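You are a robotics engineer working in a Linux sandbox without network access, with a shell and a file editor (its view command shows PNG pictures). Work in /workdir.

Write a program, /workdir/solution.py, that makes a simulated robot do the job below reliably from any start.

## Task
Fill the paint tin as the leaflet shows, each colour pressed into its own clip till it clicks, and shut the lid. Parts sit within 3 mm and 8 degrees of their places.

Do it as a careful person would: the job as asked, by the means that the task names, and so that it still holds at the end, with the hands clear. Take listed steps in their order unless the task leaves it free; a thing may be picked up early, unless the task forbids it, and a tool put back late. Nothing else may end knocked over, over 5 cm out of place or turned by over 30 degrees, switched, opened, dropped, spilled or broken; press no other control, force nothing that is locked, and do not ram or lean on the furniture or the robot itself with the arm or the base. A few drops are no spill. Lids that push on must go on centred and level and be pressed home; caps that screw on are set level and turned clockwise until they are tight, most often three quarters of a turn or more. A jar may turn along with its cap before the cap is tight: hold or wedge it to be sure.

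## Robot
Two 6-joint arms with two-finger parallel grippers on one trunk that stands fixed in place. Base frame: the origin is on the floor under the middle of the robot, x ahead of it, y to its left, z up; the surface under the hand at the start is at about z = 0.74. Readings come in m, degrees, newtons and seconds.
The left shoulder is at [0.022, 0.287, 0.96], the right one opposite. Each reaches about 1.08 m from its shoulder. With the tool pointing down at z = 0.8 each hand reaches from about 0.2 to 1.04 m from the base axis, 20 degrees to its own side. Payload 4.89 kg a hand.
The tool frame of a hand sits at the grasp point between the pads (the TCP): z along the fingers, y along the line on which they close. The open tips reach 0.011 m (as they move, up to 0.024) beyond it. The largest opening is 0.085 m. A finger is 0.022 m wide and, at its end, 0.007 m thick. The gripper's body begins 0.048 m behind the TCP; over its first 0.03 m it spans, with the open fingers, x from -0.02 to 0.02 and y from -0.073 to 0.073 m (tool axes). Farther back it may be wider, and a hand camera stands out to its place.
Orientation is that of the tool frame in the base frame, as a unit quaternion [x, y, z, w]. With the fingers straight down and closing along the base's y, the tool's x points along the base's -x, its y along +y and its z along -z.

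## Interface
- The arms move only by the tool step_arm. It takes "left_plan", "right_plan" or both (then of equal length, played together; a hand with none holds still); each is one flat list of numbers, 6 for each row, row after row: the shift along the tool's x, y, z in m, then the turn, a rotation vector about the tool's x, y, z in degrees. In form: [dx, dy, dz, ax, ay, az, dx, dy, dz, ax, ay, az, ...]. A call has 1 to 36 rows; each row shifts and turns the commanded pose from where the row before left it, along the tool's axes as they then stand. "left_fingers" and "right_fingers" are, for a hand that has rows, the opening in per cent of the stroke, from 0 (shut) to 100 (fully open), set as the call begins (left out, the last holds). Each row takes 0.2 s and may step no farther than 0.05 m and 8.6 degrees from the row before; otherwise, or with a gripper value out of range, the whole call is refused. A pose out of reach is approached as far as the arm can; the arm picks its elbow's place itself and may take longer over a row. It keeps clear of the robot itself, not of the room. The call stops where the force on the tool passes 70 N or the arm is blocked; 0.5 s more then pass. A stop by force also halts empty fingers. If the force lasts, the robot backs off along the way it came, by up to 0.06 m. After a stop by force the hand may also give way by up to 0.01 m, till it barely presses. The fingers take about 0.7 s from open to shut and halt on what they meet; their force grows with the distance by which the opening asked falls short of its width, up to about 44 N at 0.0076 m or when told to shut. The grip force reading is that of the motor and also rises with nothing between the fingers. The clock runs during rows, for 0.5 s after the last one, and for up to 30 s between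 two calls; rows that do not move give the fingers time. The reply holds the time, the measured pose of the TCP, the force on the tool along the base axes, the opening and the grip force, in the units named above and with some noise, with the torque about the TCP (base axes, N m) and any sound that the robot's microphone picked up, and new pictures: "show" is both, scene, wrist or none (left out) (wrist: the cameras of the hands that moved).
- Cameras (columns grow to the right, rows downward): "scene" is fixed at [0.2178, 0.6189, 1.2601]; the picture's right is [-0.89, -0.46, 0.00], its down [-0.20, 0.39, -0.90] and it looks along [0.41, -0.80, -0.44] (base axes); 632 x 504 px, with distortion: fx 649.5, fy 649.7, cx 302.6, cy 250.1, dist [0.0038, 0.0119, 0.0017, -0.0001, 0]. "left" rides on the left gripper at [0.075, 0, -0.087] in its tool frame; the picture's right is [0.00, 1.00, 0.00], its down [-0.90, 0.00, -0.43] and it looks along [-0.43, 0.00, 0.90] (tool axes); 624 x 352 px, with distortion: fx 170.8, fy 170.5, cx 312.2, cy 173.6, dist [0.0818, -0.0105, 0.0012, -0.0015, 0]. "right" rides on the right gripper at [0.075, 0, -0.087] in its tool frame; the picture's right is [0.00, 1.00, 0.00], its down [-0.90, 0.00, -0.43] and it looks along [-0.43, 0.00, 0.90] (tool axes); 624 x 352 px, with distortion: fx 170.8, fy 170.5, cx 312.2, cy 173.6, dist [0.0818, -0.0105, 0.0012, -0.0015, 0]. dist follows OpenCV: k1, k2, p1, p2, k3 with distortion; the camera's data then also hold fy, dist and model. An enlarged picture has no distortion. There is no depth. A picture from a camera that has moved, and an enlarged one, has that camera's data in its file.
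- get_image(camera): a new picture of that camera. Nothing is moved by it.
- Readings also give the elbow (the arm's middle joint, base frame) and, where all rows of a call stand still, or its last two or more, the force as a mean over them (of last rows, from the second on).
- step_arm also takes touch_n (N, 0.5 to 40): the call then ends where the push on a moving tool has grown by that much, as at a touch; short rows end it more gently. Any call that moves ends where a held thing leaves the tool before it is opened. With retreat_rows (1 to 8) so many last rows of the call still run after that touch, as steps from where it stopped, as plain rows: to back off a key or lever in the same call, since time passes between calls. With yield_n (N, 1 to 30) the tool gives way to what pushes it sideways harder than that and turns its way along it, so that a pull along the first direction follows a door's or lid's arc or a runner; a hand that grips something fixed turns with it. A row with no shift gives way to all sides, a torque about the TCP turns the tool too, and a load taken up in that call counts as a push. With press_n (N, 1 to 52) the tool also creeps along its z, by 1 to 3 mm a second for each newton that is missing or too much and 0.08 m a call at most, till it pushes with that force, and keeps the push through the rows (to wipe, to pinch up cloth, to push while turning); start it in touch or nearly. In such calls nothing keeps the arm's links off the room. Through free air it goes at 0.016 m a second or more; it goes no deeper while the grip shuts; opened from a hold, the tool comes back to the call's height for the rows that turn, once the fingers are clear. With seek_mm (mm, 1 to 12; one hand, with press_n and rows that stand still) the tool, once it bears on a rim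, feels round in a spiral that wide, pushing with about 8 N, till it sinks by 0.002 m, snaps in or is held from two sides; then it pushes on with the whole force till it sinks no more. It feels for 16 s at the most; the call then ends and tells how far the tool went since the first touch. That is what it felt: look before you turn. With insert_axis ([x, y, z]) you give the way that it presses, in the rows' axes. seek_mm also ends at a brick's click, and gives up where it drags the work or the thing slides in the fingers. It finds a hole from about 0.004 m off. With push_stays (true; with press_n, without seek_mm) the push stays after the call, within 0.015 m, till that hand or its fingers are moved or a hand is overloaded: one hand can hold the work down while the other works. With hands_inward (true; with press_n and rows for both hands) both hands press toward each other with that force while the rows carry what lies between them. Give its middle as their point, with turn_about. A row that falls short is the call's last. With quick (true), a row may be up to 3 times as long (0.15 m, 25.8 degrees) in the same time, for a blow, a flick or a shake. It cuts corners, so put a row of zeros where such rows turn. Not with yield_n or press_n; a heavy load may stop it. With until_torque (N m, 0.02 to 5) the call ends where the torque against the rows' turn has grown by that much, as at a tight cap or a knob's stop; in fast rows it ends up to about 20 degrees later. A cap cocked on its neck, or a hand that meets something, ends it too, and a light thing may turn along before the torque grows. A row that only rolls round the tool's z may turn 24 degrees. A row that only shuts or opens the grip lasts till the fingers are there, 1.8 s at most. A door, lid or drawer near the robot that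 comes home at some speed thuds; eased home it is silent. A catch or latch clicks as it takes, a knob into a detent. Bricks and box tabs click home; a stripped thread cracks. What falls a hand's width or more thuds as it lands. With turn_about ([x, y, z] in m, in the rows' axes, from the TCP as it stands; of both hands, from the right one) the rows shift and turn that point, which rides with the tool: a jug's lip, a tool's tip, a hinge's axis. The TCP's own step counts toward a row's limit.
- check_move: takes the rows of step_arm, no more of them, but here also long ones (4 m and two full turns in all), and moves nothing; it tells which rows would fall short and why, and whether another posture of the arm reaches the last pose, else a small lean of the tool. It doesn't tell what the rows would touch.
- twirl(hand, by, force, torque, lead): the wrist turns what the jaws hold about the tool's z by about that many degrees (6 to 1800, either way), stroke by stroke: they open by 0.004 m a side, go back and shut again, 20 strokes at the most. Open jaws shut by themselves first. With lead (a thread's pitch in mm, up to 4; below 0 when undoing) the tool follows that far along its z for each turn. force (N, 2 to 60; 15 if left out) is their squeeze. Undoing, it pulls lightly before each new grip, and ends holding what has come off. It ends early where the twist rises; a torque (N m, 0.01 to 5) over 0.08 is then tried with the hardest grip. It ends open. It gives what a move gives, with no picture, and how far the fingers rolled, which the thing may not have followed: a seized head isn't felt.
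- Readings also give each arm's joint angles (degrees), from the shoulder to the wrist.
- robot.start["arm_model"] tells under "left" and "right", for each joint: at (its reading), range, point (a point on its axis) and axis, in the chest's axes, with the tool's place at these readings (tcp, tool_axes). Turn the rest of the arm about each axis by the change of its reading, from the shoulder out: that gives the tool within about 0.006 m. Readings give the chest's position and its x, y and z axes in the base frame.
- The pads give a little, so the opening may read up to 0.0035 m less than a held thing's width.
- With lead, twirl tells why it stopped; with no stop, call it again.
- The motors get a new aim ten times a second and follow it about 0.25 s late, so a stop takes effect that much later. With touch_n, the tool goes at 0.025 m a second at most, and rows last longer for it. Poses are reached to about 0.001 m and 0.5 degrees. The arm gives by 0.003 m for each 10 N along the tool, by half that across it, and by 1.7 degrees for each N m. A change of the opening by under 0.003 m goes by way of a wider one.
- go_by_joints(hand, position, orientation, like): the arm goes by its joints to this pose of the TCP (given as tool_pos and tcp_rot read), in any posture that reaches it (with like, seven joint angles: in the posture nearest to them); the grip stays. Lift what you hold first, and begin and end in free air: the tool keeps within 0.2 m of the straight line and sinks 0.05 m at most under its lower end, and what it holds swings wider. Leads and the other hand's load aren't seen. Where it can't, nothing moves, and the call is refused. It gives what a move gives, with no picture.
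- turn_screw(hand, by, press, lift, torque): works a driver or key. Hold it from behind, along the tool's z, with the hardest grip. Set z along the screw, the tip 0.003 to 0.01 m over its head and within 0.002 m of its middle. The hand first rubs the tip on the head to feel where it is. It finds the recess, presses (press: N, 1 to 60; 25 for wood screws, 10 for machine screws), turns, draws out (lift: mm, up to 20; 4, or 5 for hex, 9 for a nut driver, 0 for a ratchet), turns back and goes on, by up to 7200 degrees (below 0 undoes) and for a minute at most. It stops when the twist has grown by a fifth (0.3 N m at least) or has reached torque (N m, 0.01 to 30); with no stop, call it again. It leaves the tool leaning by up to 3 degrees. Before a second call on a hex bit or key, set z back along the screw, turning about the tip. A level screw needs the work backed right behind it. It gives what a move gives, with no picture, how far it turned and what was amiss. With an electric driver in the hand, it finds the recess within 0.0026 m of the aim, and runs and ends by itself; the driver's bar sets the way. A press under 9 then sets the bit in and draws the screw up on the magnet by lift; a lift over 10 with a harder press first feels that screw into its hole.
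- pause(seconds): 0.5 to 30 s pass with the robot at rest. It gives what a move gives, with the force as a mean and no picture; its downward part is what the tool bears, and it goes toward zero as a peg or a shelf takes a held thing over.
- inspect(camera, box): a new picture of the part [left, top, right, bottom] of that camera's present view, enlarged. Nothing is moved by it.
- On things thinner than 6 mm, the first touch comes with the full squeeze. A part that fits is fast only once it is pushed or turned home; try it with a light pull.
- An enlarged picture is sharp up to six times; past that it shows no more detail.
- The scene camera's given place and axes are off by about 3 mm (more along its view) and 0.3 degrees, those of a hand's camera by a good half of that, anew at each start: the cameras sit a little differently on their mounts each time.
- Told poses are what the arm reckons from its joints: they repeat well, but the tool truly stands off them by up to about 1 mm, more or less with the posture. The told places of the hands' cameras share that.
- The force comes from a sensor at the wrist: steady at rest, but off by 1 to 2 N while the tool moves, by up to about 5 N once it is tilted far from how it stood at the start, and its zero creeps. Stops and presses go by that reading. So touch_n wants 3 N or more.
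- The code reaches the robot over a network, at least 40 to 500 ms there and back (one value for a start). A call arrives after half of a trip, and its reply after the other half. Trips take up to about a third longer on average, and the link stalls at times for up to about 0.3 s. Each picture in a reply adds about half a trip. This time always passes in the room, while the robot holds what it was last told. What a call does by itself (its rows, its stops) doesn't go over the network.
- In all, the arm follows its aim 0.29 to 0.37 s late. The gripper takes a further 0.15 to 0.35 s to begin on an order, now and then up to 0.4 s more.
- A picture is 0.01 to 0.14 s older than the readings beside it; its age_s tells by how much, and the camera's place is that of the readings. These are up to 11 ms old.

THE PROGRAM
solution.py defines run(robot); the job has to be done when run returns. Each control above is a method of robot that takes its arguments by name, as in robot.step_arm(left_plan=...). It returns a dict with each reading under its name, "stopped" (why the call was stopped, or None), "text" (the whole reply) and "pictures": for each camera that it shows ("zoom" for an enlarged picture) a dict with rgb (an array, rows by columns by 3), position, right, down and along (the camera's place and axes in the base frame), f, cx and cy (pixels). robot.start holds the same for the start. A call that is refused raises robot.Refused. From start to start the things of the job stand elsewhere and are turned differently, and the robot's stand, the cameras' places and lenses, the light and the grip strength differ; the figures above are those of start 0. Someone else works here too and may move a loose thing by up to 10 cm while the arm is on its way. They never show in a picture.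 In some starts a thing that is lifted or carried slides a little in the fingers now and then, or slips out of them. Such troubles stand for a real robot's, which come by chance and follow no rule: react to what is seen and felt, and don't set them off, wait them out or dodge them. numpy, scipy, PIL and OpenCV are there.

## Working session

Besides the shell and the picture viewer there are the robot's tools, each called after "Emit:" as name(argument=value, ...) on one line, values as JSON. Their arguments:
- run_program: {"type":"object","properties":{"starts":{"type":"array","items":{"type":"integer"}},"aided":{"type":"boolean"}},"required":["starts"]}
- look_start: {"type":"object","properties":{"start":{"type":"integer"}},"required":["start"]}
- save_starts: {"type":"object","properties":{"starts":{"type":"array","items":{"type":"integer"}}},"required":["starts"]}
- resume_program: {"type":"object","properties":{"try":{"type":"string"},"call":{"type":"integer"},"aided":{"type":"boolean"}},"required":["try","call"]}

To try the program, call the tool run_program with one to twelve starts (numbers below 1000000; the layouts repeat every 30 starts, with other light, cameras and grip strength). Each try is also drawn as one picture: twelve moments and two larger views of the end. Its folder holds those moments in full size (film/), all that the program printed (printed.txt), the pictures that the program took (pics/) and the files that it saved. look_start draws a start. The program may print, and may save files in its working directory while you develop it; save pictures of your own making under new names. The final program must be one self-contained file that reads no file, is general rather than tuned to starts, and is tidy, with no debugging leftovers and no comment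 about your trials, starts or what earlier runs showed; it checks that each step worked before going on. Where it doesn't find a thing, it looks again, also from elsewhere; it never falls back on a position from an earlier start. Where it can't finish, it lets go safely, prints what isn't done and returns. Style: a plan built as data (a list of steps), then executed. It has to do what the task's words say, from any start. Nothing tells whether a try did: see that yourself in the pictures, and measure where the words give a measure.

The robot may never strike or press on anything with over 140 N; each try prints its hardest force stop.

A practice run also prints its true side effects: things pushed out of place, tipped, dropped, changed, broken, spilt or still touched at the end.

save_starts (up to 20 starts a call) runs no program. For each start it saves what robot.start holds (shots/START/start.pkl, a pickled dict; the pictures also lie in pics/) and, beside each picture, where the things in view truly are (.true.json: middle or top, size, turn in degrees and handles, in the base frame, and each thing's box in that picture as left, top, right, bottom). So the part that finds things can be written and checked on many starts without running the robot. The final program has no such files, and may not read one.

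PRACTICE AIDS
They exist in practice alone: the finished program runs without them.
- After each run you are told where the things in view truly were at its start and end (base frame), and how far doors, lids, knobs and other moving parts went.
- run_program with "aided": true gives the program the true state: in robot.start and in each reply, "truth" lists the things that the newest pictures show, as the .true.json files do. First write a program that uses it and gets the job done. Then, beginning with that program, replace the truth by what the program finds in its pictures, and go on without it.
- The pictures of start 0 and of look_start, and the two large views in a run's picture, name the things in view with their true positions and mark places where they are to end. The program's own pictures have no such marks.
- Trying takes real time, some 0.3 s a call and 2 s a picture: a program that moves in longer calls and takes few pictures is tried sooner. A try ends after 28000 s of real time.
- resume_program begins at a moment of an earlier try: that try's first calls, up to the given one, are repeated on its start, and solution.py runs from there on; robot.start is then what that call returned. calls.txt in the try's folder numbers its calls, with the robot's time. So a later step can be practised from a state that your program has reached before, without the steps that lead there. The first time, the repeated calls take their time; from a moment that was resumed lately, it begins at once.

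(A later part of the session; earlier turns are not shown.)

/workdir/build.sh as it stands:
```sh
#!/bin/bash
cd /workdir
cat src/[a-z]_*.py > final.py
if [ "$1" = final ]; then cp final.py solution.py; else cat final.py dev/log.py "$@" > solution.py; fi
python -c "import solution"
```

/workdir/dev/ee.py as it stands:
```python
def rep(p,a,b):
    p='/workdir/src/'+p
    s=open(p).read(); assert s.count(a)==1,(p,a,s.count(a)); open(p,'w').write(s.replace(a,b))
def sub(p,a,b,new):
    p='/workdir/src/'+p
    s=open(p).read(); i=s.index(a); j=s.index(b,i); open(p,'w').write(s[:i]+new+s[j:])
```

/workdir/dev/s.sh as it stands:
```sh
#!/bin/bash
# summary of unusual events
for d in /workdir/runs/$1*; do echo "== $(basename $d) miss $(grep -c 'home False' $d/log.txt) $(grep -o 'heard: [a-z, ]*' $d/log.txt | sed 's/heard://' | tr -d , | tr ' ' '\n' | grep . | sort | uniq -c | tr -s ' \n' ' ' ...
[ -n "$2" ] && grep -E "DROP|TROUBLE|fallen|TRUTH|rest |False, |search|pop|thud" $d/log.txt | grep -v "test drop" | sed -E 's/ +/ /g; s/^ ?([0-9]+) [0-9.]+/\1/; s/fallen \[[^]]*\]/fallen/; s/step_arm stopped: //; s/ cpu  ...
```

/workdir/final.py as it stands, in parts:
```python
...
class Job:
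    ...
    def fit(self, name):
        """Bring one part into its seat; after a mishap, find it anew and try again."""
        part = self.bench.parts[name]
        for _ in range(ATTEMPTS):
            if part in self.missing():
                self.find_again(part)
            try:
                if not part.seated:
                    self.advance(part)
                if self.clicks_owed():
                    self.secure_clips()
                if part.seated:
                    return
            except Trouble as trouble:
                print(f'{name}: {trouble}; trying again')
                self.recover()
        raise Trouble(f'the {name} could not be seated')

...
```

```bash
cd /workdir; awk '$1>=105 && $1<=215' runs/031_start162/log.txt | grep -v -E "measure|colour|free" | cut -c1-190 | head -70; echo; awk '$1>=250 && $1<=360' runs/031_start177/log.txt | grep -v -E "measure|colour|free" | cut -c1-190 | head -70
```

```text
 108  180.5 fit purple cpu 36
 108  180.5 pick ('purple', 'right', 30, 'lean 0', True, 2, None) cpu 36
 116  192.3   opening 17.7
 116  192.3 insert cpu 37
 117  193.1 TROUBLE insert stopped in row 1 (right hand): the held thing left the tool
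 117  193.1 recover cpu 37
 118  194.6 find_again purple cpu 37
 118  194.6 look_closely purple cpu 37
 127  208.7     height purple inf
 127  208.7     fallen [121, 123, 125, 127] score 1.00 [ 637.87 -269.69  745.77] tilt 2
 127  208.7 pick ('purple', 'right', 30, 'lean 0', True, 2, None) cpu 56
 135  240.4   opening 29.9
 135  240.4 insert cpu 57
 139  246.0 press_home cpu 59
 142  251.1     step_arm stopped:  8 (right hand): TOUCH as was asked; the commanded pose now lies on the row's line, as far along as the tool g [] [ 757.8 -116.7  778.3] [0.5, -0.5, 1.1] 0.
 142  251.1   home False [-0.41  0.64  2.74 -0.17  0.09 -0.17]
 143  252.9     step_arm stopped: None ['heard: pop'] [ 736.7 -112.5  802. ] [0.7, 0.7, -0.1] 0.0299
 147  257.0 press_home cpu 60
 150  261.7     step_arm stopped:  7 (right hand): TOUCH as was asked; the commanded pose now lies on the row's line, as far along as the tool g [] [ 758.  -116.3  778.4] [-0.2, -0.3, 0.4] 0
 150  261.7   home False [-0.05  0.08  2.73 -0.31 -0.24  0.39]
 155  267.5 press_home cpu 61
 158  272.9     step_arm stopped:  10 (right hand): TOUCH as was asked; the commanded pose now lies on the row's line, as far along as the tool  ['heard: snap'] [ 757.5 -117.1  776.2] [-0.1,
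 158  272.9   home True [ 0.18  1.01  0.53  0.23  0.04 -0.06]
 162  277.8 secure_clips cpu 61
 171  296.6     height purple -0.01
 171  296.6     height pink -0.18
 171  296.6     height red -0.02
 171  296.6     height orange -0.08
 171  296.6     height yellow -0.25
 171  296.6 press 10 cpu 64
 175  311.7     step_arm stopped:  16 (right hand): TOUCH as was asked; the commanded pose now lies on the row's line, as far along as the tool  [] [ 757.4 -117.7  782.4] [0.5, 0.4, 0.7] 0.0
 176  313.4   pressed 0.7570870535986387
 176  313.4 press 10 cpu 64
 179  320.7     step_arm stopped:  17 (right hand): TOUCH as was asked; the commanded pose now lies on the row's line, as far along as the tool  ['heard: snap'] [760.  -95.5 782.5] [0.3, 0.4
 180  322.4   pressed 0.8570870535986614
 189  337.8     height purple -0.03
 189  337.8     height pink -0.08
 189  337.8     height red -0.05
 189  337.8     height orange -0.07
 189  337.8     height yellow -0.26
 189  337.8 fit blue cpu 67
 189  337.8 pick ('blue', 'right', 30, 'lean 0', True, 4, None) cpu 67
 197  355.7   opening 29.9
 197  355.7 insert cpu 68
 201  364.2 press_home cpu 70
 204  370.1     step_arm stopped:  12 (right hand): TOUCH as was asked; the commanded pose now lies on the row's line, as far along as the tool  ['heard: snap'] [ 754.1 -139.5  778.5] [0.3, 
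 204  370.1   home True [ 0.46  0.13  0.18  0.08  0.   -0.23]
 208  375.6 fit teal cpu 70
 208  375.6 pick ('teal', 'right', 30, 'lean 0', True, 2, None) cpu 70

 254  503.3   opening 30.0
 254  503.3 insert cpu 67
 258  510.1 press_home cpu 68
 261  515.5     step_arm stopped:  10 (right hand): TOUCH as was asked; the commanded pose now lies on the row's line, as far along as the tool  ['heard: snap'] [710.8 -96.3 776.5] [-0.2, -0
 261  515.5   home True [-0.25  0.64  0.45 -0.07  0.03 -0.2 ]
 263  518.1     step_arm stopped: None ['heard: pop'] [711.3 -95.8 776.3] [0.4, -0.1, 0.3] 0.034
 265  520.7 secure_clips cpu 68
 274  539.7     height brown -0.33
 274  539.7     height tan -0.37
 274  539.7     height green -0.37
 274  539.7     height pink -0.08
 274  539.7     height teal -0.29
 274  539.7     height red -0.07
 274  539.7     height purple -0.02
 274  539.7     height orange -0.16
 274  539.7     height blue 0.07
 274  539.7     height yellow -0.06
 274  539.7 press 10 cpu 73
 278  554.9     step_arm stopped:  18 (right hand): TOUCH as was asked; the commanded pose now lies on the row's line, as far along as the tool  ['heard: snap'] [711.3 -97.6 781.7] [0.5, 0.1
 279  556.6   pressed 0.05708705359859323
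 288  569.8     height brown -0.22
 288  569.8     height tan -0.35
 288  569.8     height green -0.37
 288  569.8     height pink -0.03
 288  569.8     height teal -0.30
 288  569.8     height red -0.05
 288  569.8     height purple 0.13
 288  569.8     height orange -0.13
 288  569.8     height blue 0.11
 288  569.8     height yellow -0.05
 288  569.8 fit grey cpu 77
 288  569.8 pick ('grey', 'left', 30, 'lean 0', True, 2, None) cpu 77
 288  569.8 park cpu 77
 291  581.8 calibrate left True [-0.73  0.33  1.97]
 299  597.1   opening 30.0
 299  597.1 insert cpu 79
 303  602.9 press_home cpu 81
 306  608.3     step_arm stopped:  10 (left hand): TOUCH as was asked; the commanded pose now lies on the row's line, as far along as the tool g [] [ 711.9 -117.8  776.1] [-0.1, 0.7, -0.2] 0
 307  611.2     step_arm stopped:  12 (left hand): TOUCH as was asked; the commanded pose now lies on the row's line, as far along as the tool g [] [ 711.4 -117.3  775.9] [-0.8, 0.0, 1.3] 0.
 307  611.2   home False [ 0.02  0.87  0.48 -0.14  0.12 -0.01]
 312  616.9 press_home cpu 82
 315  622.2     step_arm stopped:  10 (left hand): TOUCH as was asked; the commanded pose now lies on the row's line, as far along as the tool g ['heard: snap'] [ 712.1 -117.   775.9] [-0.4,
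 315  622.2   home True [-0.78  0.16  0.48  0.1  -0.13 -0.35]
 319  627.0 fit black cpu 82
 319  627.0 swing_lid 68.0 cpu 83
 319  627.0 park cpu 83
 325  652.0 pick ('black', 'right', 19.0, 'lean 0', False, 60, None) cpu 83
 334  673.8   opening 18.8
 334  673.8 set_down cpu 84
 338  691.3     step_arm stopped:  14 (right hand): TOUCH as was asked; the commanded pose now lies on the row's line, as far along as the tool  [] [ 825.4 -249.7  771.6] [0.4, -0.3, 0.8] 0.
 340  694.5 swing_lid 112.0 cpu 84
 345  710.0 pick ('black', 'right', 19.0, 'lean 10', False, 90, None) cpu 85
 354  728.8   opening 18.8
 354  728.8 set_down cpu 86
 357  735.3     step_arm stopped:  15 (right hand): TOUCH as was asked; the commanded pose now lies on the row's line, as far along as the tool  [] [ 799.6 -254.   771.2] [0.5, 0.3, 0.6] 0.0
 359  738.5 pick ('black', 'right', 30, 'lean 0', True, 29, None) cpu 86
```

```bash
cd /workdir/dev; python - <<'E'
from ee import *
rep('f_job.py',"""        except Trouble as trouble:
            print(f'Stopped:""","""        except (Trouble, ValueError, cv2.error) as trouble:
            print(f'Stopped:""")
E
cat > e12.py <<'E'

_run=run
def run(robot):
    _run(robot)
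    robot.get_image(camera='scene')
E
cd ..; ./build.sh dev/e12.py; tail -20 final.py; tail -5 solution.py
```

```text
    ('find the tin', Job.find_tin, ()),
    ('find the parts', Job.find_parts, ()),
    *((f'press the {colour} block into its clip', Job.fit, (colour,)) for colour in COLOURS),
    *((f'put the {name} in its place', Job.fit, (name,)) for name in ('dipper', 'pad', 'brush')),
    ('look the tray over', Job.review, ()),
    ('shut the lid', Job.shut_lid, ()),
]


def run(robot):
    job = Job(robot)
    for index, (_, action, arguments) in enumerate(PLAN):
        try:
            action(job, *arguments)
        except (Trouble, ValueError, cv2.error) as trouble:
            print(f'Stopped: {trouble}. Not done: ' + '; '.join(step[0] for step in PLAN[index:]) + '.')
            break
    else:
        print('The tin is filled and shut.')
    job.withdraw()

_run=run
def run(robot):
    _run(robot)
    robot.get_image(camera='scene')
```

Emit:
run_program(starts=[198,199,200,201,205,208,180,181,182,183,184,185])

```text
start 198: the program ran to its end; ended at 849 s after 431 calls; force stops 0; side effects: none; picture: runs/032_start198/film.png
truly, at the start (base frame, m): paint tin middle [0.746, -0.056, 0.747], turned -15.0 degrees; travel brush middle [0.603, -0.129, 0.754], turned -98.0 degrees; dabbing pad middle [0.623, 0.121, 0.747], turned 152.0 degrees; water dipper middle [0.443, -0.149, 0.747], turned -166.0 degrees; watercolour block middle [0.629, -0.367, 0.746], turned -7.0 degrees; watercolour block middle [0.772, 0.057, 0.746], turned -7.0 degrees; watercolour block middle [0.535, -0.311, 0.746], turned -103.0 degrees; watercolour block middle [0.817, 0.12, 0.746], turned 91.0 degrees; watercolour block middle [0.606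, -0.027, 0.746], turned -82.0 degrees; watercolour block middle [0.67, -0.17, 0.746], turned 19.0 degrees; watercolour block middle [0.725, 0.195, 0.746], turned -98.0 degrees; watercolour block middle [0.825, -0.288, 0.746], turned -93.0 degrees; watercolour block middle [0.632, -0.251, 0.746], turned -130.0 degrees; watercolour block middle [0.744, -0.422, 0.746], turned -114.0 degrees; watercolour block middle [0.51, 0.023, 0.746], turned 178.0 degrees; watercolour block middle [0.486, -0.051, 0.746], turned -25.0 degrees
truly, at the end (base frame, m): paint tin middle [0.745, -0.055, 0.747], turned -16.0 degrees; travel brush middle [0.732, -0.051, 0.752], turned -16.0 degrees; dabbing pad middle [0.821, -0.047, 0.752], turned 164.0 degrees; water dipper middle [0.805, -0.104, 0.753], turned 164.0 degrees; watercolour block middle [0.683, -0.003, 0.752], turned 164.0 degrees; watercolour block middle [0.704, -0.009, 0.752], turned 164.0 degrees; watercolour block middle [0.726, -0.015, 0.752], turned -16.0 degrees; watercolour block middle [0.747, -0.021, 0.752], turned 164.0 degrees; watercolour block middle [0.769, -0.028, 0.752], turned 164.0 degrees; watercolour block middle [0.79, -0.034, 0.752], turned -16.0 degrees; watercolour block middle [0.664, -0.066, 0.752], turned -16.0 degrees; watercolour block middle [0.686, -0.072, 0.752], turned -16.0 degrees; watercolour block middle [0.707, -0.079, 0.752], turned -16.0 degrees; watercolour block middle [0.729, -0.085, 0.752], turned 164.0 degrees; watercolour block middle [0.751, -0.091, 0.752], turned 163.0 degrees; watercolour block middle [0.772, -0.097, 0.752], turned -16.0 degrees
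orange: the fingers did not close on it; trying again
purple: stopped in row 21 (right hand): the held thing left the tool; trying again
The tin is filled and shut.

start 199: the program ran to its end; ended at 686 s after 380 calls; force stops 0; side effects: none; picture: runs/032_start199/film.png
truly, at the start (base frame, m): paint tin middle [0.654, -0.307, 0.747], turned -93.0 degrees; travel brush middle [0.56, -0.139, 0.754], turned -91.0 degrees; dabbing pad middle [0.514, -0.386, 0.747], turned -26.0 degrees; water dipper middle [0.329, -0.273, 0.747], turned 27.0 degrees; watercolour block middle [0.484, -0.149, 0.746], turned -166.0 degrees; watercolour block middle [0.496, -0.076, 0.746], turned -12.0 degrees; watercolour block middle [0.672, -0.159, 0.746], turned -145.0 degrees; watercolour block middle [0.707, -0.042, 0.746], turned 126.0 degrees; watercolour block middle [0.566, -0.041, 0.746], turned -167.0 degrees; watercolour block middle [0.761, -0.508, 0.746], turned -90.0 degrees; watercolour block middle [0.684, 0.045, 0.746], turned -55.0 degrees; watercolour block middle [0.404, -0.439, 0.746], turned -118.0 degrees; watercolour block middle [0.681, 0.1, 0.746], turned 72.0 degrees; watercolour block middle [0.383, -0.195, 0.746], turned -170.0 degrees; watercolour block middle [0.657, -0.085, 0.746], turned -73.0 degrees; watercolour block middle [0.745, -0.445, 0.746], turned 39.0 degrees
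truly, at the end (base frame, m): paint tin middle [0.649, -0.306, 0.747], turned -93.0 degrees; travel brush middle [0.649, -0.292, 0.752], turned -94.0 degrees; dabbing pad middle [0.674, -0.379, 0.752], turned -93.0 degrees; water dipper middle [0.614, -0.377, 0.753], turned -66.0 degrees; watercolour block middle [0.686, -0.235, 0.752], turned -93.0 degrees; watercolour block middle [0.685, -0.257, 0.752], turned 87.0 degrees; watercolour block middle [0.683, -0.279, 0.752], turned -93.0 degrees; watercolour block middle [0.682, -0.302, 0.752], turned -93.0 degrees; watercolour block middle [0.681, -0.324, 0.752], turned 87.0 degrees; watercolour block middle [0.68, -0.346, 0.752], turned 87.0 degrees; watercolour block middle [0.62, -0.231, 0.752], turned 87.0 degrees; watercolour block middle [0.619, -0.253, 0.752], turned -93.0 degrees; watercolour block middle [0.618, -0.275, 0.752], turned 87.0 degrees; watercolour block middle [0.616, -0.298, 0.752], turned -93.0 degrees; watercolour block middle [0.615, -0.32, 0.752], turned 87.0 degrees; watercolour block middle [0.614, -0.343, 0.752], turned -93.0 degrees
The tin is filled and shut.

start 200: the program ran to its end; ended at 858 s after 447 calls; force stops 0; side effects: none; picture: runs/032_start200/film.png
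truly, at the start (base frame, m): paint tin middle [0.624, -0.118, 0.747], turned -94.0 degrees; travel brush middle [0.51, -0.18, 0.754], turned -103.0 degrees; dabbing pad middle [0.521, -0.007, 0.747], turned -95.0 degrees; water dipper middle [0.674, -0.363, 0.747], turned -15.0 degrees; watercolour block middle [0.725, -0.32, 0.746], turned 7.0 degrees; watercolour block middle [0.426, -0.16, 0.746], turned 121.0 degrees; watercolour block middle [0.628, -0.313, 0.746], turned 129.0 degrees; watercolour block middle [0.734, 0.021, 0.746], turned -17.0 degrees; watercolour block middle [0.645, 0.035, 0.746], turned 11.0 degrees; watercolour block middle [0.413, -0.209, 0.746], turned -165.0 degrees; watercolour block middle [0.448, 0.152, 0.746], turned 11.0 degrees; watercolour block middle [0.566, -0.264, 0.746], turned 138.0 degrees; watercolour block middle [0.755, 0.165, 0.746], turned -170.0 degrees; watercolour block middle [0.464, -0.286, 0.746], turned -52.0 degrees; watercolour block middle [0.562, 0.19, 0.746], turned -112.0 degrees; watercolour block middle [0.74, -0.389, 0.746], turned -153.0 degrees
truly, at the end (base frame, m): paint tin middle [0.627, -0.118, 0.747], turned -94.0 degrees; travel brush middle [0.628, -0.103, 0.752], turned -93.0 degrees; dabbing pad middle [0.651, -0.191, 0.752], turned 86.0 degrees; water dipper middle [0.593, -0.187, 0.753], turned -93.0 degrees; watercolour block middle [0.664, -0.046, 0.752], turned 87.0 degrees; watercolour block middle [0.663, -0.068, 0.752], turned -93.0 degrees; watercolour block middle [0.661, -0.09, 0.752], turned -94.0 degrees; watercolour block middle [0.66, -0.113, 0.752], turned 86.0 degrees; watercolour block middle [0.659, -0.135, 0.752], turned 86.0 degrees; watercolour block middle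 [0.657, -0.158, 0.752], turned 86.0 degrees; watercolour block middle [0.598, -0.042, 0.752], turned 86.0 degrees; watercolour block middle [0.597, -0.064, 0.752], turned -93.0 degrees; watercolour block middle [0.596, -0.086, 0.752], turned -93.0 degrees; watercolour block middle [0.594, -0.109, 0.752], turned 87.0 degrees; watercolour block middle [0.593, -0.131, 0.752], turned -93.0 degrees; watercolour block middle [0.591, -0.153, 0.752], turned 87.0 degrees
green: stopped in row 19 (right hand): the held thing left the tool; trying again
The tin is filled and shut.

start 201: the program ran to its end; ended at 841 s after 451 calls; force stops 0; side effects: none; picture: runs/032_start201/film.png
truly, at the start (base frame, m): paint tin middle [0.769, -0.115, 0.747], turned 16.0 degrees; travel brush middle [0.618, -0.117, 0.754], turned -96.0 degrees; dabbing pad middle [0.587, 0.016, 0.747], turned 127.0 degrees; water dipper middle [0.537, -0.279, 0.747], turned 87.0 degrees; watercolour block middle [0.807, -0.247, 0.746], turned -162.0 degrees; watercolour block middle [0.816, 0.032, 0.746], turned -77.0 degrees; watercolour block middle [0.811, -0.336, 0.746], turned 89.0 degrees; watercolour block middle [0.692, 0.007, 0.746], turned 54.0 degrees; watercolour block middle [0.478, -0.099, 0.746], turned 150.0 degrees; watercolour block middle [0.634, -0.367, 0.746], turned -89.0 degrees; watercolour block middle [0.615, 0.113, 0.746], turned -165.0 degrees; watercolour block middle [0.748, -0.268, 0.746], turned 84.0 degrees; watercolour block middle [0.551, -0.141, 0.746], turned -77.0 degrees; watercolour block middle [0.762, -0.378, 0.746], turned 68.0 degrees; watercolour block middle [0.747, 0.135, 0.746], turned 97.0 degrees; watercolour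 block middle [0.662, -0.322, 0.746], turned -132.0 degrees
truly, at the end (base frame, m): paint tin middle [0.766, -0.115, 0.747], turned 16.0 degrees; travel brush middle [0.751, -0.119, 0.752], turned 16.0 degrees; dabbing pad middle [0.826, -0.066, 0.752], turned -165.0 degrees; water dipper middle [0.843, -0.124, 0.753], turned 103.0 degrees; watercolour block middle [0.686, -0.104, 0.752], turned -164.0 degrees; watercolour block middle [0.707, -0.098, 0.752], turned -164.0 degrees; watercolour block middle [0.729, -0.091, 0.752], turned -164.0 degrees; watercolour block middle [0.75, -0.085, 0.752], turned 16.0 degrees; watercolour block middle [0.772, -0.079, 0.752], turned -164.0 degrees; watercolour block middle [0.793, -0.073, 0.752], turned 16.0 degrees; watercolour block middle [0.704, -0.167, 0.752], turned -164.0 degrees; watercolour block middle [0.725, -0.161, 0.752], turned 16.0 degrees; watercolour block middle [0.747, -0.155, 0.752], turned -163.0 degrees; watercolour block middle [0.768, -0.149, 0.752], turned 16.0 degrees; watercolour block middle [0.79, -0.142, 0.752], turned 16.0 degrees; watercolour block middle [0.812, -0.136, 0.752], turned -164.0 degrees
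brown: stopped in row 9 (right hand): the held thing left the tool; trying again
The tin is filled and shut.

start 205: the program ran to its end; ended at 776 s after 395 calls; force stops 0; side effects: none; picture: runs/032_start205/film.png
truly, at the start (base frame, m): paint tin middle [0.618, -0.211, 0.747], turned -83.0 degrees; travel brush middle [0.473, -0.183, 0.754], turned -117.0 degrees; dabbing pad middle [0.738, -0.041, 0.747], turned -86.0 degrees; water dipper middle [0.389, -0.277, 0.747], turned 63.0 degrees; watercolour block middle [0.542, -0.472, 0.746], turned 128.0 degrees; watercolour block middle [0.518, 0.016, 0.746], turned -160.0 degrees; watercolour block middle [0.44, -0.275, 0.746], turned -171.0 degrees; watercolour block middle [0.45, -0.02, 0.746], turned -14.0 degrees; watercolour block middle [0.655, 0.003, 0.746], turned 0.0 degrees; watercolour block middle [0.631, -0.461, 0.746], turned 128.0 degrees; watercolour block middle [0.604, 0.016, 0.746], turned -53.0 degrees; watercolour block middle [0.739, -0.472, 0.746], turned 117.0 degrees; watercolour block middle [0.64, 0.101, 0.746], turned 88.0 degrees; watercolour block middle [0.688, -0.35, 0.746], turned -29.0 degrees; watercolour block middle [0.502, -0.078, 0.746], turned -49.0 degrees; watercolour block middle [0.5, -0.326, 0.746], turned 165.0 degrees
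truly, at the end (base frame, m): paint tin middle [0.621, -0.211, 0.747], turned -84.0 degrees; travel brush middle [0.62, -0.197, 0.752], turned -84.0 degrees; dabbing pad middle [0.659, -0.278, 0.752], turned -84.0 degrees; water dipper middle [0.599, -0.286, 0.753], turned -36.0 degrees; watercolour block middle [0.645, -0.133, 0.752], turned -83.0 degrees; watercolour block middle [0.648, -0.156, 0.752], turned -83.0 degrees; watercolour block middle [0.65, -0.178, 0.752], turned -84.0 degrees; watercolour block middle [0.653, -0.2, 0.752], turned 96.0 degrees; watercolour block middle [0.655, -0.223, 0.752], turned -84.0 degrees; watercolour block middle [0.658, -0.245, 0.752], turned 96.0 degrees; watercolour block middle [0.58, -0.141, 0.752], turned 96.0 degrees; watercolour block middle [0.582, -0.163, 0.752], turned -84.0 degrees; watercolour block middle [0.585, -0.185, 0.752], turned 97.0 degrees; watercolour block middle [0.587, -0.208, 0.752], turned 96.0 degrees; watercolour block middle [0.59, -0.23, 0.752], turned -83.0 degrees; watercolour block middle [0.592, -0.252, 0.752], turned 97.0 degrees
The tin is filled and shut.

start 208: the program ran to its end; ended at 932 s after 433 calls; force stops 0; side effects: none; picture: runs/032_start208/film.png
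truly, at the start (base frame, m): paint tin middle [0.651, -0.077, 0.747], turned 5.0 degrees; travel brush middle [0.51, -0.154, 0.754], turned -91.0 degrees; dabbing pad middle [0.485, 0.118, 0.747], turned 29.0 degrees; water dipper middle [0.388, -0.137, 0.747], turned 65.0 degrees; watercolour block middle [0.448, -0.131, 0.746], turned 55.0 degrees; watercolour block middle [0.614, 0.047, 0.746], turned 95.0 degrees; watercolour block middle [0.517, -0.29, 0.746], turned -78.0 degrees; watercolour block middle [0.494, -0.043, 0.746], turned -37.0 degrees; watercolour block middle [0.694, 0.088, 0.746], turned 161.0 degrees; watercolour block middle [0.638, -0.414, 0.746], turned 89.0 degrees; watercolour block middle [0.392, -0.014, 0.746], turned -130.0 degrees; watercolour block middle [0.601, -0.345, 0.746], turned 34.0 degrees; watercolour block middle [0.572, -0.178, 0.746], turned 19.0 degrees; watercolour block middle [0.735, -0.372, 0.746], turned 168.0 degrees; watercolour block middle [0.707, 0.041, 0.746], turned 93.0 degrees; watercolour block middle [0.462, -0.239, 0.746], turned 135.0 degrees
truly, at the end (base frame, m): paint tin middle [0.653, -0.075, 0.747], turned 6.0 degrees; travel brush middle [0.639, -0.076, 0.752], turned 6.0 degrees; dabbing pad middle [0.722, -0.037, 0.752], turned 6.0 degrees; water dipper middle [0.728, -0.098, 0.753], turned 54.0 degrees; watercolour block middle [0.576, -0.05, 0.752], turned -174.0 degrees; watercolour block middle [0.599, -0.048, 0.752], turned 6.0 degrees; watercolour block middle [0.621, -0.045, 0.752], turned -174.0 degrees; watercolour block middle [0.643, -0.043, 0.752], turned 6.0 degrees; watercolour block middle [0.666, -0.041, 0.752], turned -174.0 degrees; watercolour block middle [0.688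, -0.038, 0.752], turned -174.0 degrees; watercolour block middle [0.583, -0.116, 0.752], turned -174.0 degrees; watercolour block middle [0.605, -0.113, 0.752], turned 5.0 degrees; watercolour block middle [0.628, -0.111, 0.752], turned 6.0 degrees; watercolour block middle [0.65, -0.109, 0.752], turned -174.0 degrees; watercolour block middle [0.672, -0.106, 0.752], turned -174.0 degrees; watercolour block middle [0.695, -0.104, 0.752], turned -174.0 degrees
orange: the fingers did not close on it; trying again
The tin is filled and shut.

start 180: the program ran to its end; ended at 911 s after 440 calls; force stops 0; side effects: none; picture: runs/032_start180/film.png
truly, at the start (base frame, m): paint tin middle [0.765, -0.086, 0.747], turned -89.0 degrees; travel brush middle [0.631, -0.16, 0.754], turned -72.0 degrees; dabbing pad middle [0.767, 0.213, 0.747], turned -9.0 degrees; water dipper middle [0.559, -0.359, 0.747], turned -146.0 degrees; watercolour block middle [0.633, -0.264, 0.746], turned -106.0 degrees; watercolour block middle [0.798, 0.096, 0.746], turned 51.0 degrees; watercolour block middle [0.507, -0.243, 0.746], turned -148.0 degrees; watercolour block middle [0.649, -0.068, 0.746], turned -5.0 degrees; watercolour block middle [0.751, -0.237, 0.746], turned -95.0 degrees; watercolour block middle [0.787, -0.292, 0.746], turned -30.0 degrees; watercolour block middle [0.531, 0.098, 0.746], turned -133.0 degrees; watercolour block middle [0.806, -0.383, 0.746], turned 149.0 degrees; watercolour block middle [0.638, 0.021, 0.746], turned -68.0 degrees; watercolour block middle [0.735, -0.307, 0.746], turned -38.0 degrees; watercolour block middle [0.653, 0.139, 0.746], turned 122.0 degrees; watercolour block middle [0.589, 0.028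, 0.746], turned 179.0 degrees
truly, at the end (base frame, m): paint tin middle [0.764, -0.084, 0.747], turned -89.0 degrees; travel brush middle [0.764, -0.069, 0.752], turned -89.0 degrees; dabbing pad middle [0.795, -0.154, 0.752], turned -89.0 degrees; water dipper middle [0.734, -0.157, 0.753], turned 125.0 degrees; watercolour block middle [0.795, -0.009, 0.752], turned -89.0 degrees; watercolour block middle [0.796, -0.031, 0.752], turned 91.0 degrees; watercolour block middle [0.796, -0.054, 0.752], turned -89.0 degrees; watercolour block middle [0.797, -0.076, 0.752], turned 91.0 degrees; watercolour block middle [0.797, -0.099, 0.752], turned -89.0 degrees; watercolour block middle [0.797, -0.121, 0.752], turned -89.0 degrees; watercolour block middle [0.729, -0.01, 0.752], turned -89.0 degrees; watercolour block middle [0.73, -0.033, 0.752], turned -89.0 degrees; watercolour block middle [0.73, -0.055, 0.752], turned -89.0 degrees; watercolour block middle [0.731, -0.077, 0.752], turned 91.0 degrees; watercolour block middle [0.731, -0.1, 0.752], turned 91.0 degrees; watercolour block middle [0.731, -0.122, 0.752], turned 91.0 degrees
black: stopped in row 15 (right hand): the held thing left the tool; trying again
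The tin is filled and shut.

start 181: the program ran to its end; ended at 594 s after 357 calls; force stops 0; side effects: none; picture: runs/032_start181/film.png
truly, at the start (base frame, m): paint tin middle [0.654, -0.13, 0.747], turned -89.0 degrees; travel brush middle [0.507, -0.115, 0.754], turned -90.0 degrees; dabbing pad middle [0.424, -0.176, 0.747], turned 101.0 degrees; water dipper middle [0.485, 0.0, 0.747], turned 139.0 degrees; watercolour block middle [0.553, -0.021, 0.746], turned 0.0 degrees; watercolour block middle [0.549, 0.092, 0.746], turned 76.0 degrees; watercolour block middle [0.701, -0.375, 0.746], turned -3.0 degrees; watercolour block middle [0.562, -0.212, 0.746], turned 16.0 degrees; watercolour block middle [0.362, -0.026, 0.746], turned -86.0 degrees; watercolour block middle [0.683, -0.295, 0.746], turned -78.0 degrees; watercolour block middle [0.678, 0.072, 0.746], turned -90.0 degrees; watercolour block middle [0.572, -0.282, 0.746], turned -113.0 degrees; watercolour block middle [0.696, 0.001, 0.746], turned -83.0 degrees; watercolour block middle [0.496, -0.221, 0.746], turned 14.0 degrees; watercolour block middle [0.412, -0.114, 0.746], turned -78.0 degrees; watercolour block middle [0.448, -0.292, 0.746], turned 136.0 degrees
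truly, at the end (base frame, m): paint tin middle [0.653, -0.131, 0.747], turned -89.0 degrees; travel brush middle [0.653, -0.116, 0.752], turned -89.0 degrees; dabbing pad middle [0.684, -0.202, 0.752], turned -89.0 degrees; water dipper middle [0.624, -0.203, 0.753], turned 5.0 degrees; watercolour block middle [0.684, -0.056, 0.752], turned 91.0 degrees; watercolour block middle [0.685, -0.078, 0.752], turned 91.0 degrees; watercolour block middle [0.685, -0.101, 0.752], turned 91.0 degrees; watercolour block middle [0.686, -0.123, 0.752], turned 91.0 degrees; watercolour block middle [0.686, -0.145, 0.752], turned -88.0 degrees; watercolour block middle [0.687, -0.168, 0.752], turned -88.0 degrees; watercolour block middle [0.618, -0.057, 0.752], turned -89.0 degrees; watercolour block middle [0.619, -0.08, 0.752], turned -89.0 degrees; watercolour block middle [0.619, -0.102, 0.752], turned -89.0 degrees; watercolour block middle [0.62, -0.125, 0.752], turned 91.0 degrees; watercolour block middle [0.62, -0.147, 0.752], turned -89.0 degrees; watercolour block middle [0.621, -0.169, 0.752], turned 91.0 degrees
The tin is filled and shut.

start 182: the program ran to its end; ended at 690 s after 372 calls; force stops 0; side effects: none; picture: runs/032_start182/film.png
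truly, at the start (base frame, m): paint tin middle [0.719, -0.152, 0.747], turned -90.0 degrees; travel brush middle [0.628, -0.266, 0.754], turned -93.0 degrees; dabbing pad middle [0.756, -0.015, 0.747], turned -2.0 degrees; water dipper middle [0.51, -0.126, 0.747], turned 161.0 degrees; watercolour block middle [0.623, -0.38, 0.746], turned 17.0 degrees; watercolour block middle [0.627, -0.027, 0.746], turned 48.0 degrees; watercolour block middle [0.476, -0.232, 0.746], turned 37.0 degrees; watercolour block middle [0.5, 0.053, 0.746], turned 20.0 degrees; watercolour block middle [0.737, 0.051, 0.746], turned -155.0 degrees; watercolour block middle [0.753, -0.31, 0.746], turned -132.0 degrees; watercolour block middle [0.465, -0.029, 0.746], turned -111.0 degrees; watercolour block middle [0.375, -0.185, 0.746], turned 160.0 degrees; watercolour block middle [0.531, -0.005, 0.746], turned -73.0 degrees; watercolour block middle [0.416, -0.3, 0.746], turned -52.0 degrees; watercolour block middle [0.578, -0.199, 0.746], turned -165.0 degrees; watercolour block middle [0.44, -0.104, 0.746], turned 20.0 degrees
truly, at the end (base frame, m): paint tin middle [0.718, -0.155, 0.747], turned -89.0 degrees; travel brush middle [0.717, -0.142, 0.752], turned -89.0 degrees; dabbing pad middle [0.75, -0.227, 0.752], turned -89.0 degrees; water dipper middle [0.69, -0.228, 0.753], turned 43.0 degrees; watercolour block middle [0.75, -0.081, 0.752], turned 91.0 degrees; watercolour block middle [0.75, -0.103, 0.752], turned 91.0 degrees; watercolour block middle [0.751, -0.125, 0.752], turned 91.0 degrees; watercolour block middle [0.751, -0.148, 0.752], turned 91.0 degrees; watercolour block middle [0.751, -0.17, 0.752], turned -89.0 degrees; watercolour block middle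 [0.752, -0.193, 0.752], turned 91.0 degrees; watercolour block middle [0.684, -0.082, 0.752], turned -89.0 degrees; watercolour block middle [0.684, -0.104, 0.752], turned -89.0 degrees; watercolour block middle [0.685, -0.127, 0.752], turned -89.0 degrees; watercolour block middle [0.685, -0.149, 0.752], turned 91.0 degrees; watercolour block middle [0.685, -0.171, 0.752], turned -89.0 degrees; watercolour block middle [0.686, -0.194, 0.752], turned -89.0 degrees
blue: it is not where it was; trying again
The tin is filled and shut.

start 183: the program ran to its end; ended at 800 s after 402 calls; force stops 0; side effects: none; picture: runs/032_start183/film.png
truly, at the start (base frame, m): paint tin middle [0.663, -0.186, 0.747], turned 89.0 degrees; travel brush middle [0.559, -0.127, 0.754], turned -89.0 degrees; dabbing pad middle [0.624, -0.028, 0.747], turned 164.0 degrees; water dipper middle [0.811, -0.378, 0.747], turned -115.0 degrees; watercolour block middle [0.481, -0.273, 0.746], turned 84.0 degrees; watercolour block middle [0.684, 0.118, 0.746], turned -43.0 degrees; watercolour block middle [0.803, -0.248, 0.746], turned -85.0 degrees; watercolour block middle [0.488, 0.112, 0.746], turned 135.0 degrees; watercolour block middle [0.803, 0.11, 0.746], turned 143.0 degrees; watercolour block middle [0.625, -0.317, 0.746], turned 106.0 degrees; watercolour block middle [0.647, 0.187, 0.746], turned -27.0 degrees; watercolour block middle [0.564, -0.281, 0.746], turned 54.0 degrees; watercolour block middle [0.55, -0.02, 0.746], turned 5.0 degrees; watercolour block middle [0.43, -0.27, 0.746], turned -92.0 degrees; watercolour block middle [0.602, 0.05, 0.746], turned 24.0 degrees; watercolour block middle [0.805, -0.063, 0.746], turned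 -129.0 degrees
truly, at the end (base frame, m): paint tin middle [0.659, -0.186, 0.747], turned 88.0 degrees; travel brush middle [0.658, -0.201, 0.752], turned 87.0 degrees; dabbing pad middle [0.632, -0.112, 0.752], turned -93.0 degrees; water dipper middle [0.693, -0.115, 0.753], turned -28.0 degrees; watercolour block middle [0.623, -0.259, 0.752], turned 88.0 degrees; watercolour block middle [0.624, -0.236, 0.752], turned -93.0 degrees; watercolour block middle [0.625, -0.214, 0.752], turned -92.0 degrees; watercolour block middle [0.626, -0.191, 0.752], turned -93.0 degrees; watercolour block middle [0.627, -0.169, 0.752], turned 87.0 degrees; watercolour block middle [0.628, -0.147, 0.752], turned -92.0 degrees; watercolour block middle [0.689, -0.261, 0.752], turned -92.0 degrees; watercolour block middle [0.69, -0.239, 0.752], turned -92.0 degrees; watercolour block middle [0.691, -0.217, 0.752], turned -93.0 degrees; watercolour block middle [0.692, -0.194, 0.752], turned -92.0 degrees; watercolour block middle [0.693, -0.172, 0.752], turned 88.0 degrees; watercolour block middle [0.694, -0.15, 0.752], turned -93.0 degrees
The tin is filled and shut.

start 184: the program ran to its end; ended at 828 s after 421 calls; force stops 0; side effects: none; picture: runs/032_start184/film.png
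truly, at the start (base frame, m): paint tin middle [0.697, -0.118, 0.747], turned -14.0 degrees; travel brush middle [0.546, -0.152, 0.754], turned -99.0 degrees; dabbing pad middle [0.428, -0.049, 0.747], turned -37.0 degrees; water dipper middle [0.424, -0.113, 0.747], turned -158.0 degrees; watercolour block middle [0.563, -0.343, 0.746], turned -39.0 degrees; watercolour block middle [0.822, 0.094, 0.746], turned 46.0 degrees; watercolour block middle [0.802, -0.427, 0.746], turned 22.0 degrees; watercolour block middle [0.589, -0.006, 0.746], turned -152.0 degrees; watercolour block middle [0.672, -0.264, 0.746], turned -147.0 degrees; watercolour block middle [0.74, -0.465, 0.746], turned 9.0 degrees; watercolour block middle [0.651, 0.053, 0.746], turned -10.0 degrees; watercolour block middle [0.49, -0.285, 0.746], turned 177.0 degrees; watercolour block middle [0.595, 0.05, 0.746], turned 12.0 degrees; watercolour block middle [0.728, 0.034, 0.746], turned -89.0 degrees; watercolour block middle [0.681, 0.165, 0.746], turned -158.0 degrees; watercolour block middle [0.422, -0.252, 0.746], turned -47.0 degrees
truly, at the end (base frame, m): paint tin middle [0.691, -0.119, 0.747], turned -15.0 degrees; travel brush middle [0.676, -0.116, 0.752], turned -15.0 degrees; dabbing pad middle [0.767, -0.108, 0.752], turned -15.0 degrees; water dipper middle [0.752, -0.167, 0.753], turned 172.0 degrees; watercolour block middle [0.628, -0.068, 0.752], turned 165.0 degrees; watercolour block middle [0.649, -0.074, 0.752], turned 165.0 degrees; watercolour block middle [0.671, -0.08, 0.752], turned 165.0 degrees; watercolour block middle [0.693, -0.086, 0.752], turned 165.0 degrees; watercolour block middle [0.714, -0.091, 0.752], turned 165.0 degrees; watercolour block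 middle [0.736, -0.097, 0.752], turned -15.0 degrees; watercolour block middle [0.611, -0.132, 0.752], turned 165.0 degrees; watercolour block middle [0.632, -0.138, 0.752], turned -15.0 degrees; watercolour block middle [0.654, -0.144, 0.752], turned 165.0 degrees; watercolour block middle [0.676, -0.149, 0.752], turned -15.0 degrees; watercolour block middle [0.697, -0.155, 0.752], turned 165.0 degrees; watercolour block middle [0.719, -0.161, 0.752], turned -15.0 degrees
brush: the tray did not show where it had been; trying again
The tin is filled and shut.

start 185: the program ran to its end; ended at 672 s after 390 calls; force stops 0; side effects: none; picture: runs/032_start185/film.png
truly, at the start (base frame, m): paint tin middle [0.657, -0.213, 0.747], turned -92.0 degrees; travel brush middle [0.557, -0.166, 0.754], turned -98.0 degrees; dabbing pad middle [0.584, 0.025, 0.747], turned 147.0 degrees; water dipper middle [0.751, -0.35, 0.747], turned 10.0 degrees; watercolour block middle [0.688, -0.088, 0.746], turned 92.0 degrees; watercolour block middle [0.711, -0.026, 0.746], turned -24.0 degrees; watercolour block middle [0.713, -0.408, 0.746], turned -120.0 degrees; watercolour block middle [0.382, -0.194, 0.746], turned -61.0 degrees; watercolour block middle [0.624, -0.421, 0.746], turned 15.0 degrees; watercolour block middle [0.484, -0.251, 0.746], turned 6.0 degrees; watercolour block middle [0.768, 0.04, 0.746], turned -76.0 degrees; watercolour block middle [0.731, -0.547, 0.746], turned 151.0 degrees; watercolour block middle [0.455, -0.118, 0.746], turned -7.0 degrees; watercolour block middle [0.406, -0.364, 0.746], turned -109.0 degrees; watercolour block middle [0.637, -0.079, 0.746], turned -127.0 degrees; watercolour block middle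 [0.56, -0.384, 0.746], turned 107.0 degrees
truly, at the end (base frame, m): paint tin middle [0.659, -0.216, 0.747], turned -92.0 degrees; travel brush middle [0.66, -0.202, 0.752], turned -92.0 degrees; dabbing pad middle [0.685, -0.288, 0.752], turned 88.0 degrees; water dipper middle [0.626, -0.286, 0.753], turned 40.0 degrees; watercolour block middle [0.694, -0.143, 0.752], turned 88.0 degrees; watercolour block middle [0.694, -0.166, 0.752], turned 88.0 degrees; watercolour block middle [0.693, -0.188, 0.752], turned -92.0 degrees; watercolour block middle [0.692, -0.211, 0.752], turned 88.0 degrees; watercolour block middle [0.691, -0.233, 0.752], turned 88.0 degrees; watercolour block middle [0.69, -0.255, 0.752], turned -93.0 degrees; watercolour block middle [0.628, -0.141, 0.752], turned -92.0 degrees; watercolour block middle [0.628, -0.163, 0.752], turned -92.0 degrees; watercolour block middle [0.627, -0.186, 0.752], turned 88.0 degrees; watercolour block middle [0.626, -0.208, 0.752], turned -93.0 degrees; watercolour block middle [0.625, -0.231, 0.752], turned -92.0 degrees; watercolour block middle [0.624, -0.253, 0.752], turned 88.0 degrees
The tin is filled and shut.
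```

```bash
cd /workdir/dev; ./s.sh 032 v; grep -B6 -A3 "tray did not show" ../runs/032_start184/log.txt | cut -c1-200; grep -n "check_tin" ../runs/032_start184/log.txt | tail -14 | cut -c1-200; ls ../runs/032_start184/film ../runs/032_start184/pics | tail -30
```

```text
== 032_start180 miss 5  1 pop 13 snap  lid 24.3  ight True [-2.89  0.37 -1.42] 
10 search 400
247 None [heard: pop] [731.5 -99.8 776. ] [-1.5, -0.5, 1.6] 0.03
282 TROUBLE insert stopped in row 15 (right hand): the held thing left the tool
292 fallen score 1.00 [659. -47.31 746.17] tilt 4
== 032_start181 miss 0  12 snap 1 thud  lid 24.4  ight True [-1.34 -0.08  1.17] 
10 search 400
349 None [heard: thud] [ 596.5 -132. 777.2] [0.0, 0.2, 0.5] 0.0441
== 032_start182 miss 0  12 snap  lid 25.4  ight True [-1.14  2.58  0.26] 
10 search 400
134 TROUBLE pick it is not where it was
143 fallen score 1.04 [ 757.35 -381.84 746.55] tilt 4
== 032_start183 miss 0  12 snap  lid 24.5  ight True [-2.59 -0.83  1.5 ] eft True [ 0.57 -1.37  0.51] 
10 search 400
169 pick (green, right, 30, lean 30, False, 170, None)
201 pick (tan, right, 19.0, lean 0, False, 60, None)
329 pick (brush, right, 9.0, lean 30, False, 210, None)
== 032_start184 miss 2  12 snap  lid 25.1  ight True [-2.09 -0.19  1.23] eft True [-0.12 -0.63 -0.99] 
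10 search 400
170 pick (teal, right, 19.0, lean 10, False, 114, None)
357 TROUBLE insert the tray did not show where it had been
== 032_start185 miss 1  1 pop 13 snap  lid 24.4  ight True [-1.36  1.11  1.34] 
10 search 400
269 None [heard: pop] [ 624.4 -253.5 776.5] [0.2, 0.0, 0.0] 0.0336
== 032_start198 miss 0  12 snap  lid 24.4  ight True [-0.94  1.12 -3.2 ] eft True [ 0.13 -0.12 -0.81] 
10 search 400
50 pick (orange, left, 19.0, lean 30, False, 151, None)
61 TROUBLE pick the fingers did not close on it
70 fallen score 1.05 [839.07 80.7 747.69] tilt 3
70 pick (orange, left, 19.0, lean 10, False, 103, None)
152 TROUBLE insert stopped in row 21 (right hand): the held thing left the tool
162 fallen score 1.00 [755.86 -46.27 758.44] tilt 45
162 pick (purple, right, np.float64(30.000000000000004), lean 9, False, 56, rest 1)
182 fallen score 1.01 [ 750.71 -174.39 745.98] tilt 5
== 032_start199 miss 0  12 snap 1 thud  lid 24.3  ight True [-1.71 -0.65 -3.26] 
10 search 400
252 pick (black, right, 19.0, lean 0, False, 79, None)
372 None [heard: thud] [ 591.2 -301.8 778. ] [0.4, 1.8, -0.1] 0.0443
== 032_start200 miss 2  2 pop 14 snap 1 thud  lid 24.3  ight True [ 0.63 -1.91 -1.09] 
11 search 400
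94 None [heard: pop] [659.4 -89.7 775. ] [0.8, 0.3, 1.8] 0.0299
97 pick (pink, right, 19.0, lean 0, False, 88, None)
195 TROUBLE insert stopped in row 19 (right hand): the held thing left the tool
205 fallen score 0.99 [ 581.32 -163.57 754.19] tilt 8
205 pick (green, right, np.float64(30.0), lean 0, False, 57, rest 1)
225 fallen score 1.01 [500.52 -75.22 746.63] tilt 3
299 None [heard: pop] [ 592.2 -129.3 776.8] [0.2, -0.1, 0.3] 0.034
443 None [heard: thud] [ 586.5 -113.8 794.5] [0.0, -0.5, 0.1] 0.0087
== 032_start201 miss 3  12 snap  lid 24.0  ight True [-0.26 -0.52 -1.2 ] eft True [-3.52  0.88  2.56] 
10 search 400
50 pick (orange, left, 30, lean 20, False, 144, None)
129 pick (pink, right, 19.0, lean 20, False, 143, None)
265 TROUBLE insert stopped in row 9 (right hand): the held thing left the tool
275 fallen score 0.31 [ 781.43 -228.66 755.38] tilt 131
275 search 130 3
278 pick (brown, right, 19.0, lean 0, False, 60, None)
== 032_start205 miss 3  12 snap 1 thud  lid 24.3  ight True [-0.25  0.45 -0.55] 
10 search 400
204 pick (brown, right, 19.0, lean 0, False, 60, None)
387 None [heard: thud] [ 564.1 -217.2 777.8] [0.2, -0.8, 0.4] 0.0441
== 032_start208 miss 0  1 pop 13 snap  lid 25.8  ight True [0.58 1.05 0.36] 
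10 search 400
48 None [heard: pop] [574.9 -49.6 776.1] [0.5, -0.9, -0.7] 0.034
73 pick (orange, right, 30, lean 30, False, 150, None)
81 TROUBLE pick the fingers did not close on it
91 fallen score 1.06 [639.13 123.49 747.2 ] tilt 4
152 pick (purple, right, 19.0, lean 10, False, 90, None)
280 pick (grey, right, 30, lean 30, False, 150, None)
 348  698.7 recover cpu 71
 348  698.7 set_down cpu 71
 351  707.6     step_arm stopped:  15 (right hand): TOUCH as was asked; the commanded pose now lies on the row's line, as far along as the tool  [] [ 661.7 -227.3  767. ] [1.6, -0.2, 0.0] 0.009
 353  711.5 find_tin cpu 71
 357  716.5     measure spot_tin tin q [0.62 0.69] [ 676.37 -116.28  740.    164.84    0.  ] d [11.99 -1.66  0.    0.    0.   -0.16]
 357  716.5     measure spot_tin tin q [0.89 0.89] [ 689.53 -119.81  740.    -15.16    0.  ] d [ 1.64  1.66  0.    0.    0.   -0.16]
 357  716.5 TROUBLE insert the tray did not show where it had been
 357  716.5 recover cpu 73
 357  716.5 pick ('brush', 'right', 9.0, 'lean 0', True, 1, None) cpu 73
 360  724.2     measure confirm brush q [1.   0.96] [ 650.39 -224.88  740.    -15.23    0.  ] d [0.35 0.21 0.   0.   0.   0.04]
469: 310  633.7     measure check_tin tin q [0.95 0.95] [ 690.6  -119.7   740.    -15.15    0.  ] d [-0.    0.01  0.    0.    0.   -0.  ]
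491: 329  665.5     measure check_tin tin q [0.76 0.88] [ 690.36 -119.79  739.88  -15.08    0.  ] d [-0.21 -0.14 -0.12  0.    0.    0.08]
492: 329  665.5     measure check_tin tin q [0.92 0.93] [ 690.36 -119.79  740.    -15.07    0.  ] d [ 0.   -0.    0.    0.    0.    0.01]
506: 348  698.7     measure check_tin tin q [0.   0.97] [ 691.37 -120.3   739.77  -15.23    0.  ] d [ 1.11 -0.24 -0.23  0.    0.   -0.16]
507: 348  698.7     measure check_tin tin q [0.04 0.98] [ 691.03 -120.26  740.02  -15.24    0.  ] d [ 0.77 -0.28 -1.48  0.    0.   -0.17]
508: 348  698.7     measure check_tin tin q [0.   0.51] [ 695.62 -121.37  739.2   -15.23    0.  ] d [ 5.49 -0.16  0.7   0.    0.   -0.16]
523: 367  734.6     measure check_tin tin q [0.98 0.97] [ 690.62 -120.03  740.01  -15.18    0.  ] d [ 1.11  0.08  0.01  0.    0.   -0.02]
524: 367  734.6     measure check_tin tin q [0.93 0.97] [ 690.71 -120.03  740.    -15.13    0.  ] d [0.08 0.02 0.   0.   0.   0.05]
548: 387  768.1     measure check_tin tin q [0.77 0.64] [ 690.41 -119.52  740.24  -15.2     0.  ] d [ 0.1   0.25  0.24  0.    0.   -0.08]
549: 387  768.1     measure check_tin tin q [0.76 0.65] [ 690.39 -119.5   740.    -15.16    0.  ] d [-0.03  0.01  0.    0.    0.    0.04]
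565: 404  778.1     measure check_tin tin q [0.73 0.93] [ 690.24 -120.16  739.45  -15.21    0.  ] d [ 0.03 -0.68 -0.55  0.    0.   -0.06]
566: 404  778.1     measure check_tin tin q [0.6  0.67] [ 690.17 -120.17  740.    -15.09    0.  ] d [-0.07 -0.02  0.    0.    0.    0.13]
568: 407  782.4     measure check_tin tin q [0.82 0.67] [ 690.33 -119.42  740.02  -15.09    0.  ] d [-0.04  0.76  0.02  0.    0.    0.  ]
569: 407  782.4     measure check_tin tin q [0.8  0.75] [ 690.35 -119.53  740.    -15.15    0.  ] d [ 0.04 -0.09  0.    0.    0.   -0.06]
443_zoom.json
443_zoom.png
444_zoom.json
444_zoom.png
445_zoom.json
445_zoom.png
446_zoom.json
446_zoom.png
447_zoom.json
447_zoom.png
448_zoom.json
448_zoom.png
449_zoom.json
449_zoom.png
450_zoom.json
450_zoom.png
451_zoom.json
451_zoom.png
452_zoom.json
452_zoom.png
454_zoom.json
454_zoom.png
455_zoom.json
455_zoom.png
457_zoom.json
457_zoom.png
458_zoom.json
458_zoom.png
472_scene.json
472_scene.png
```

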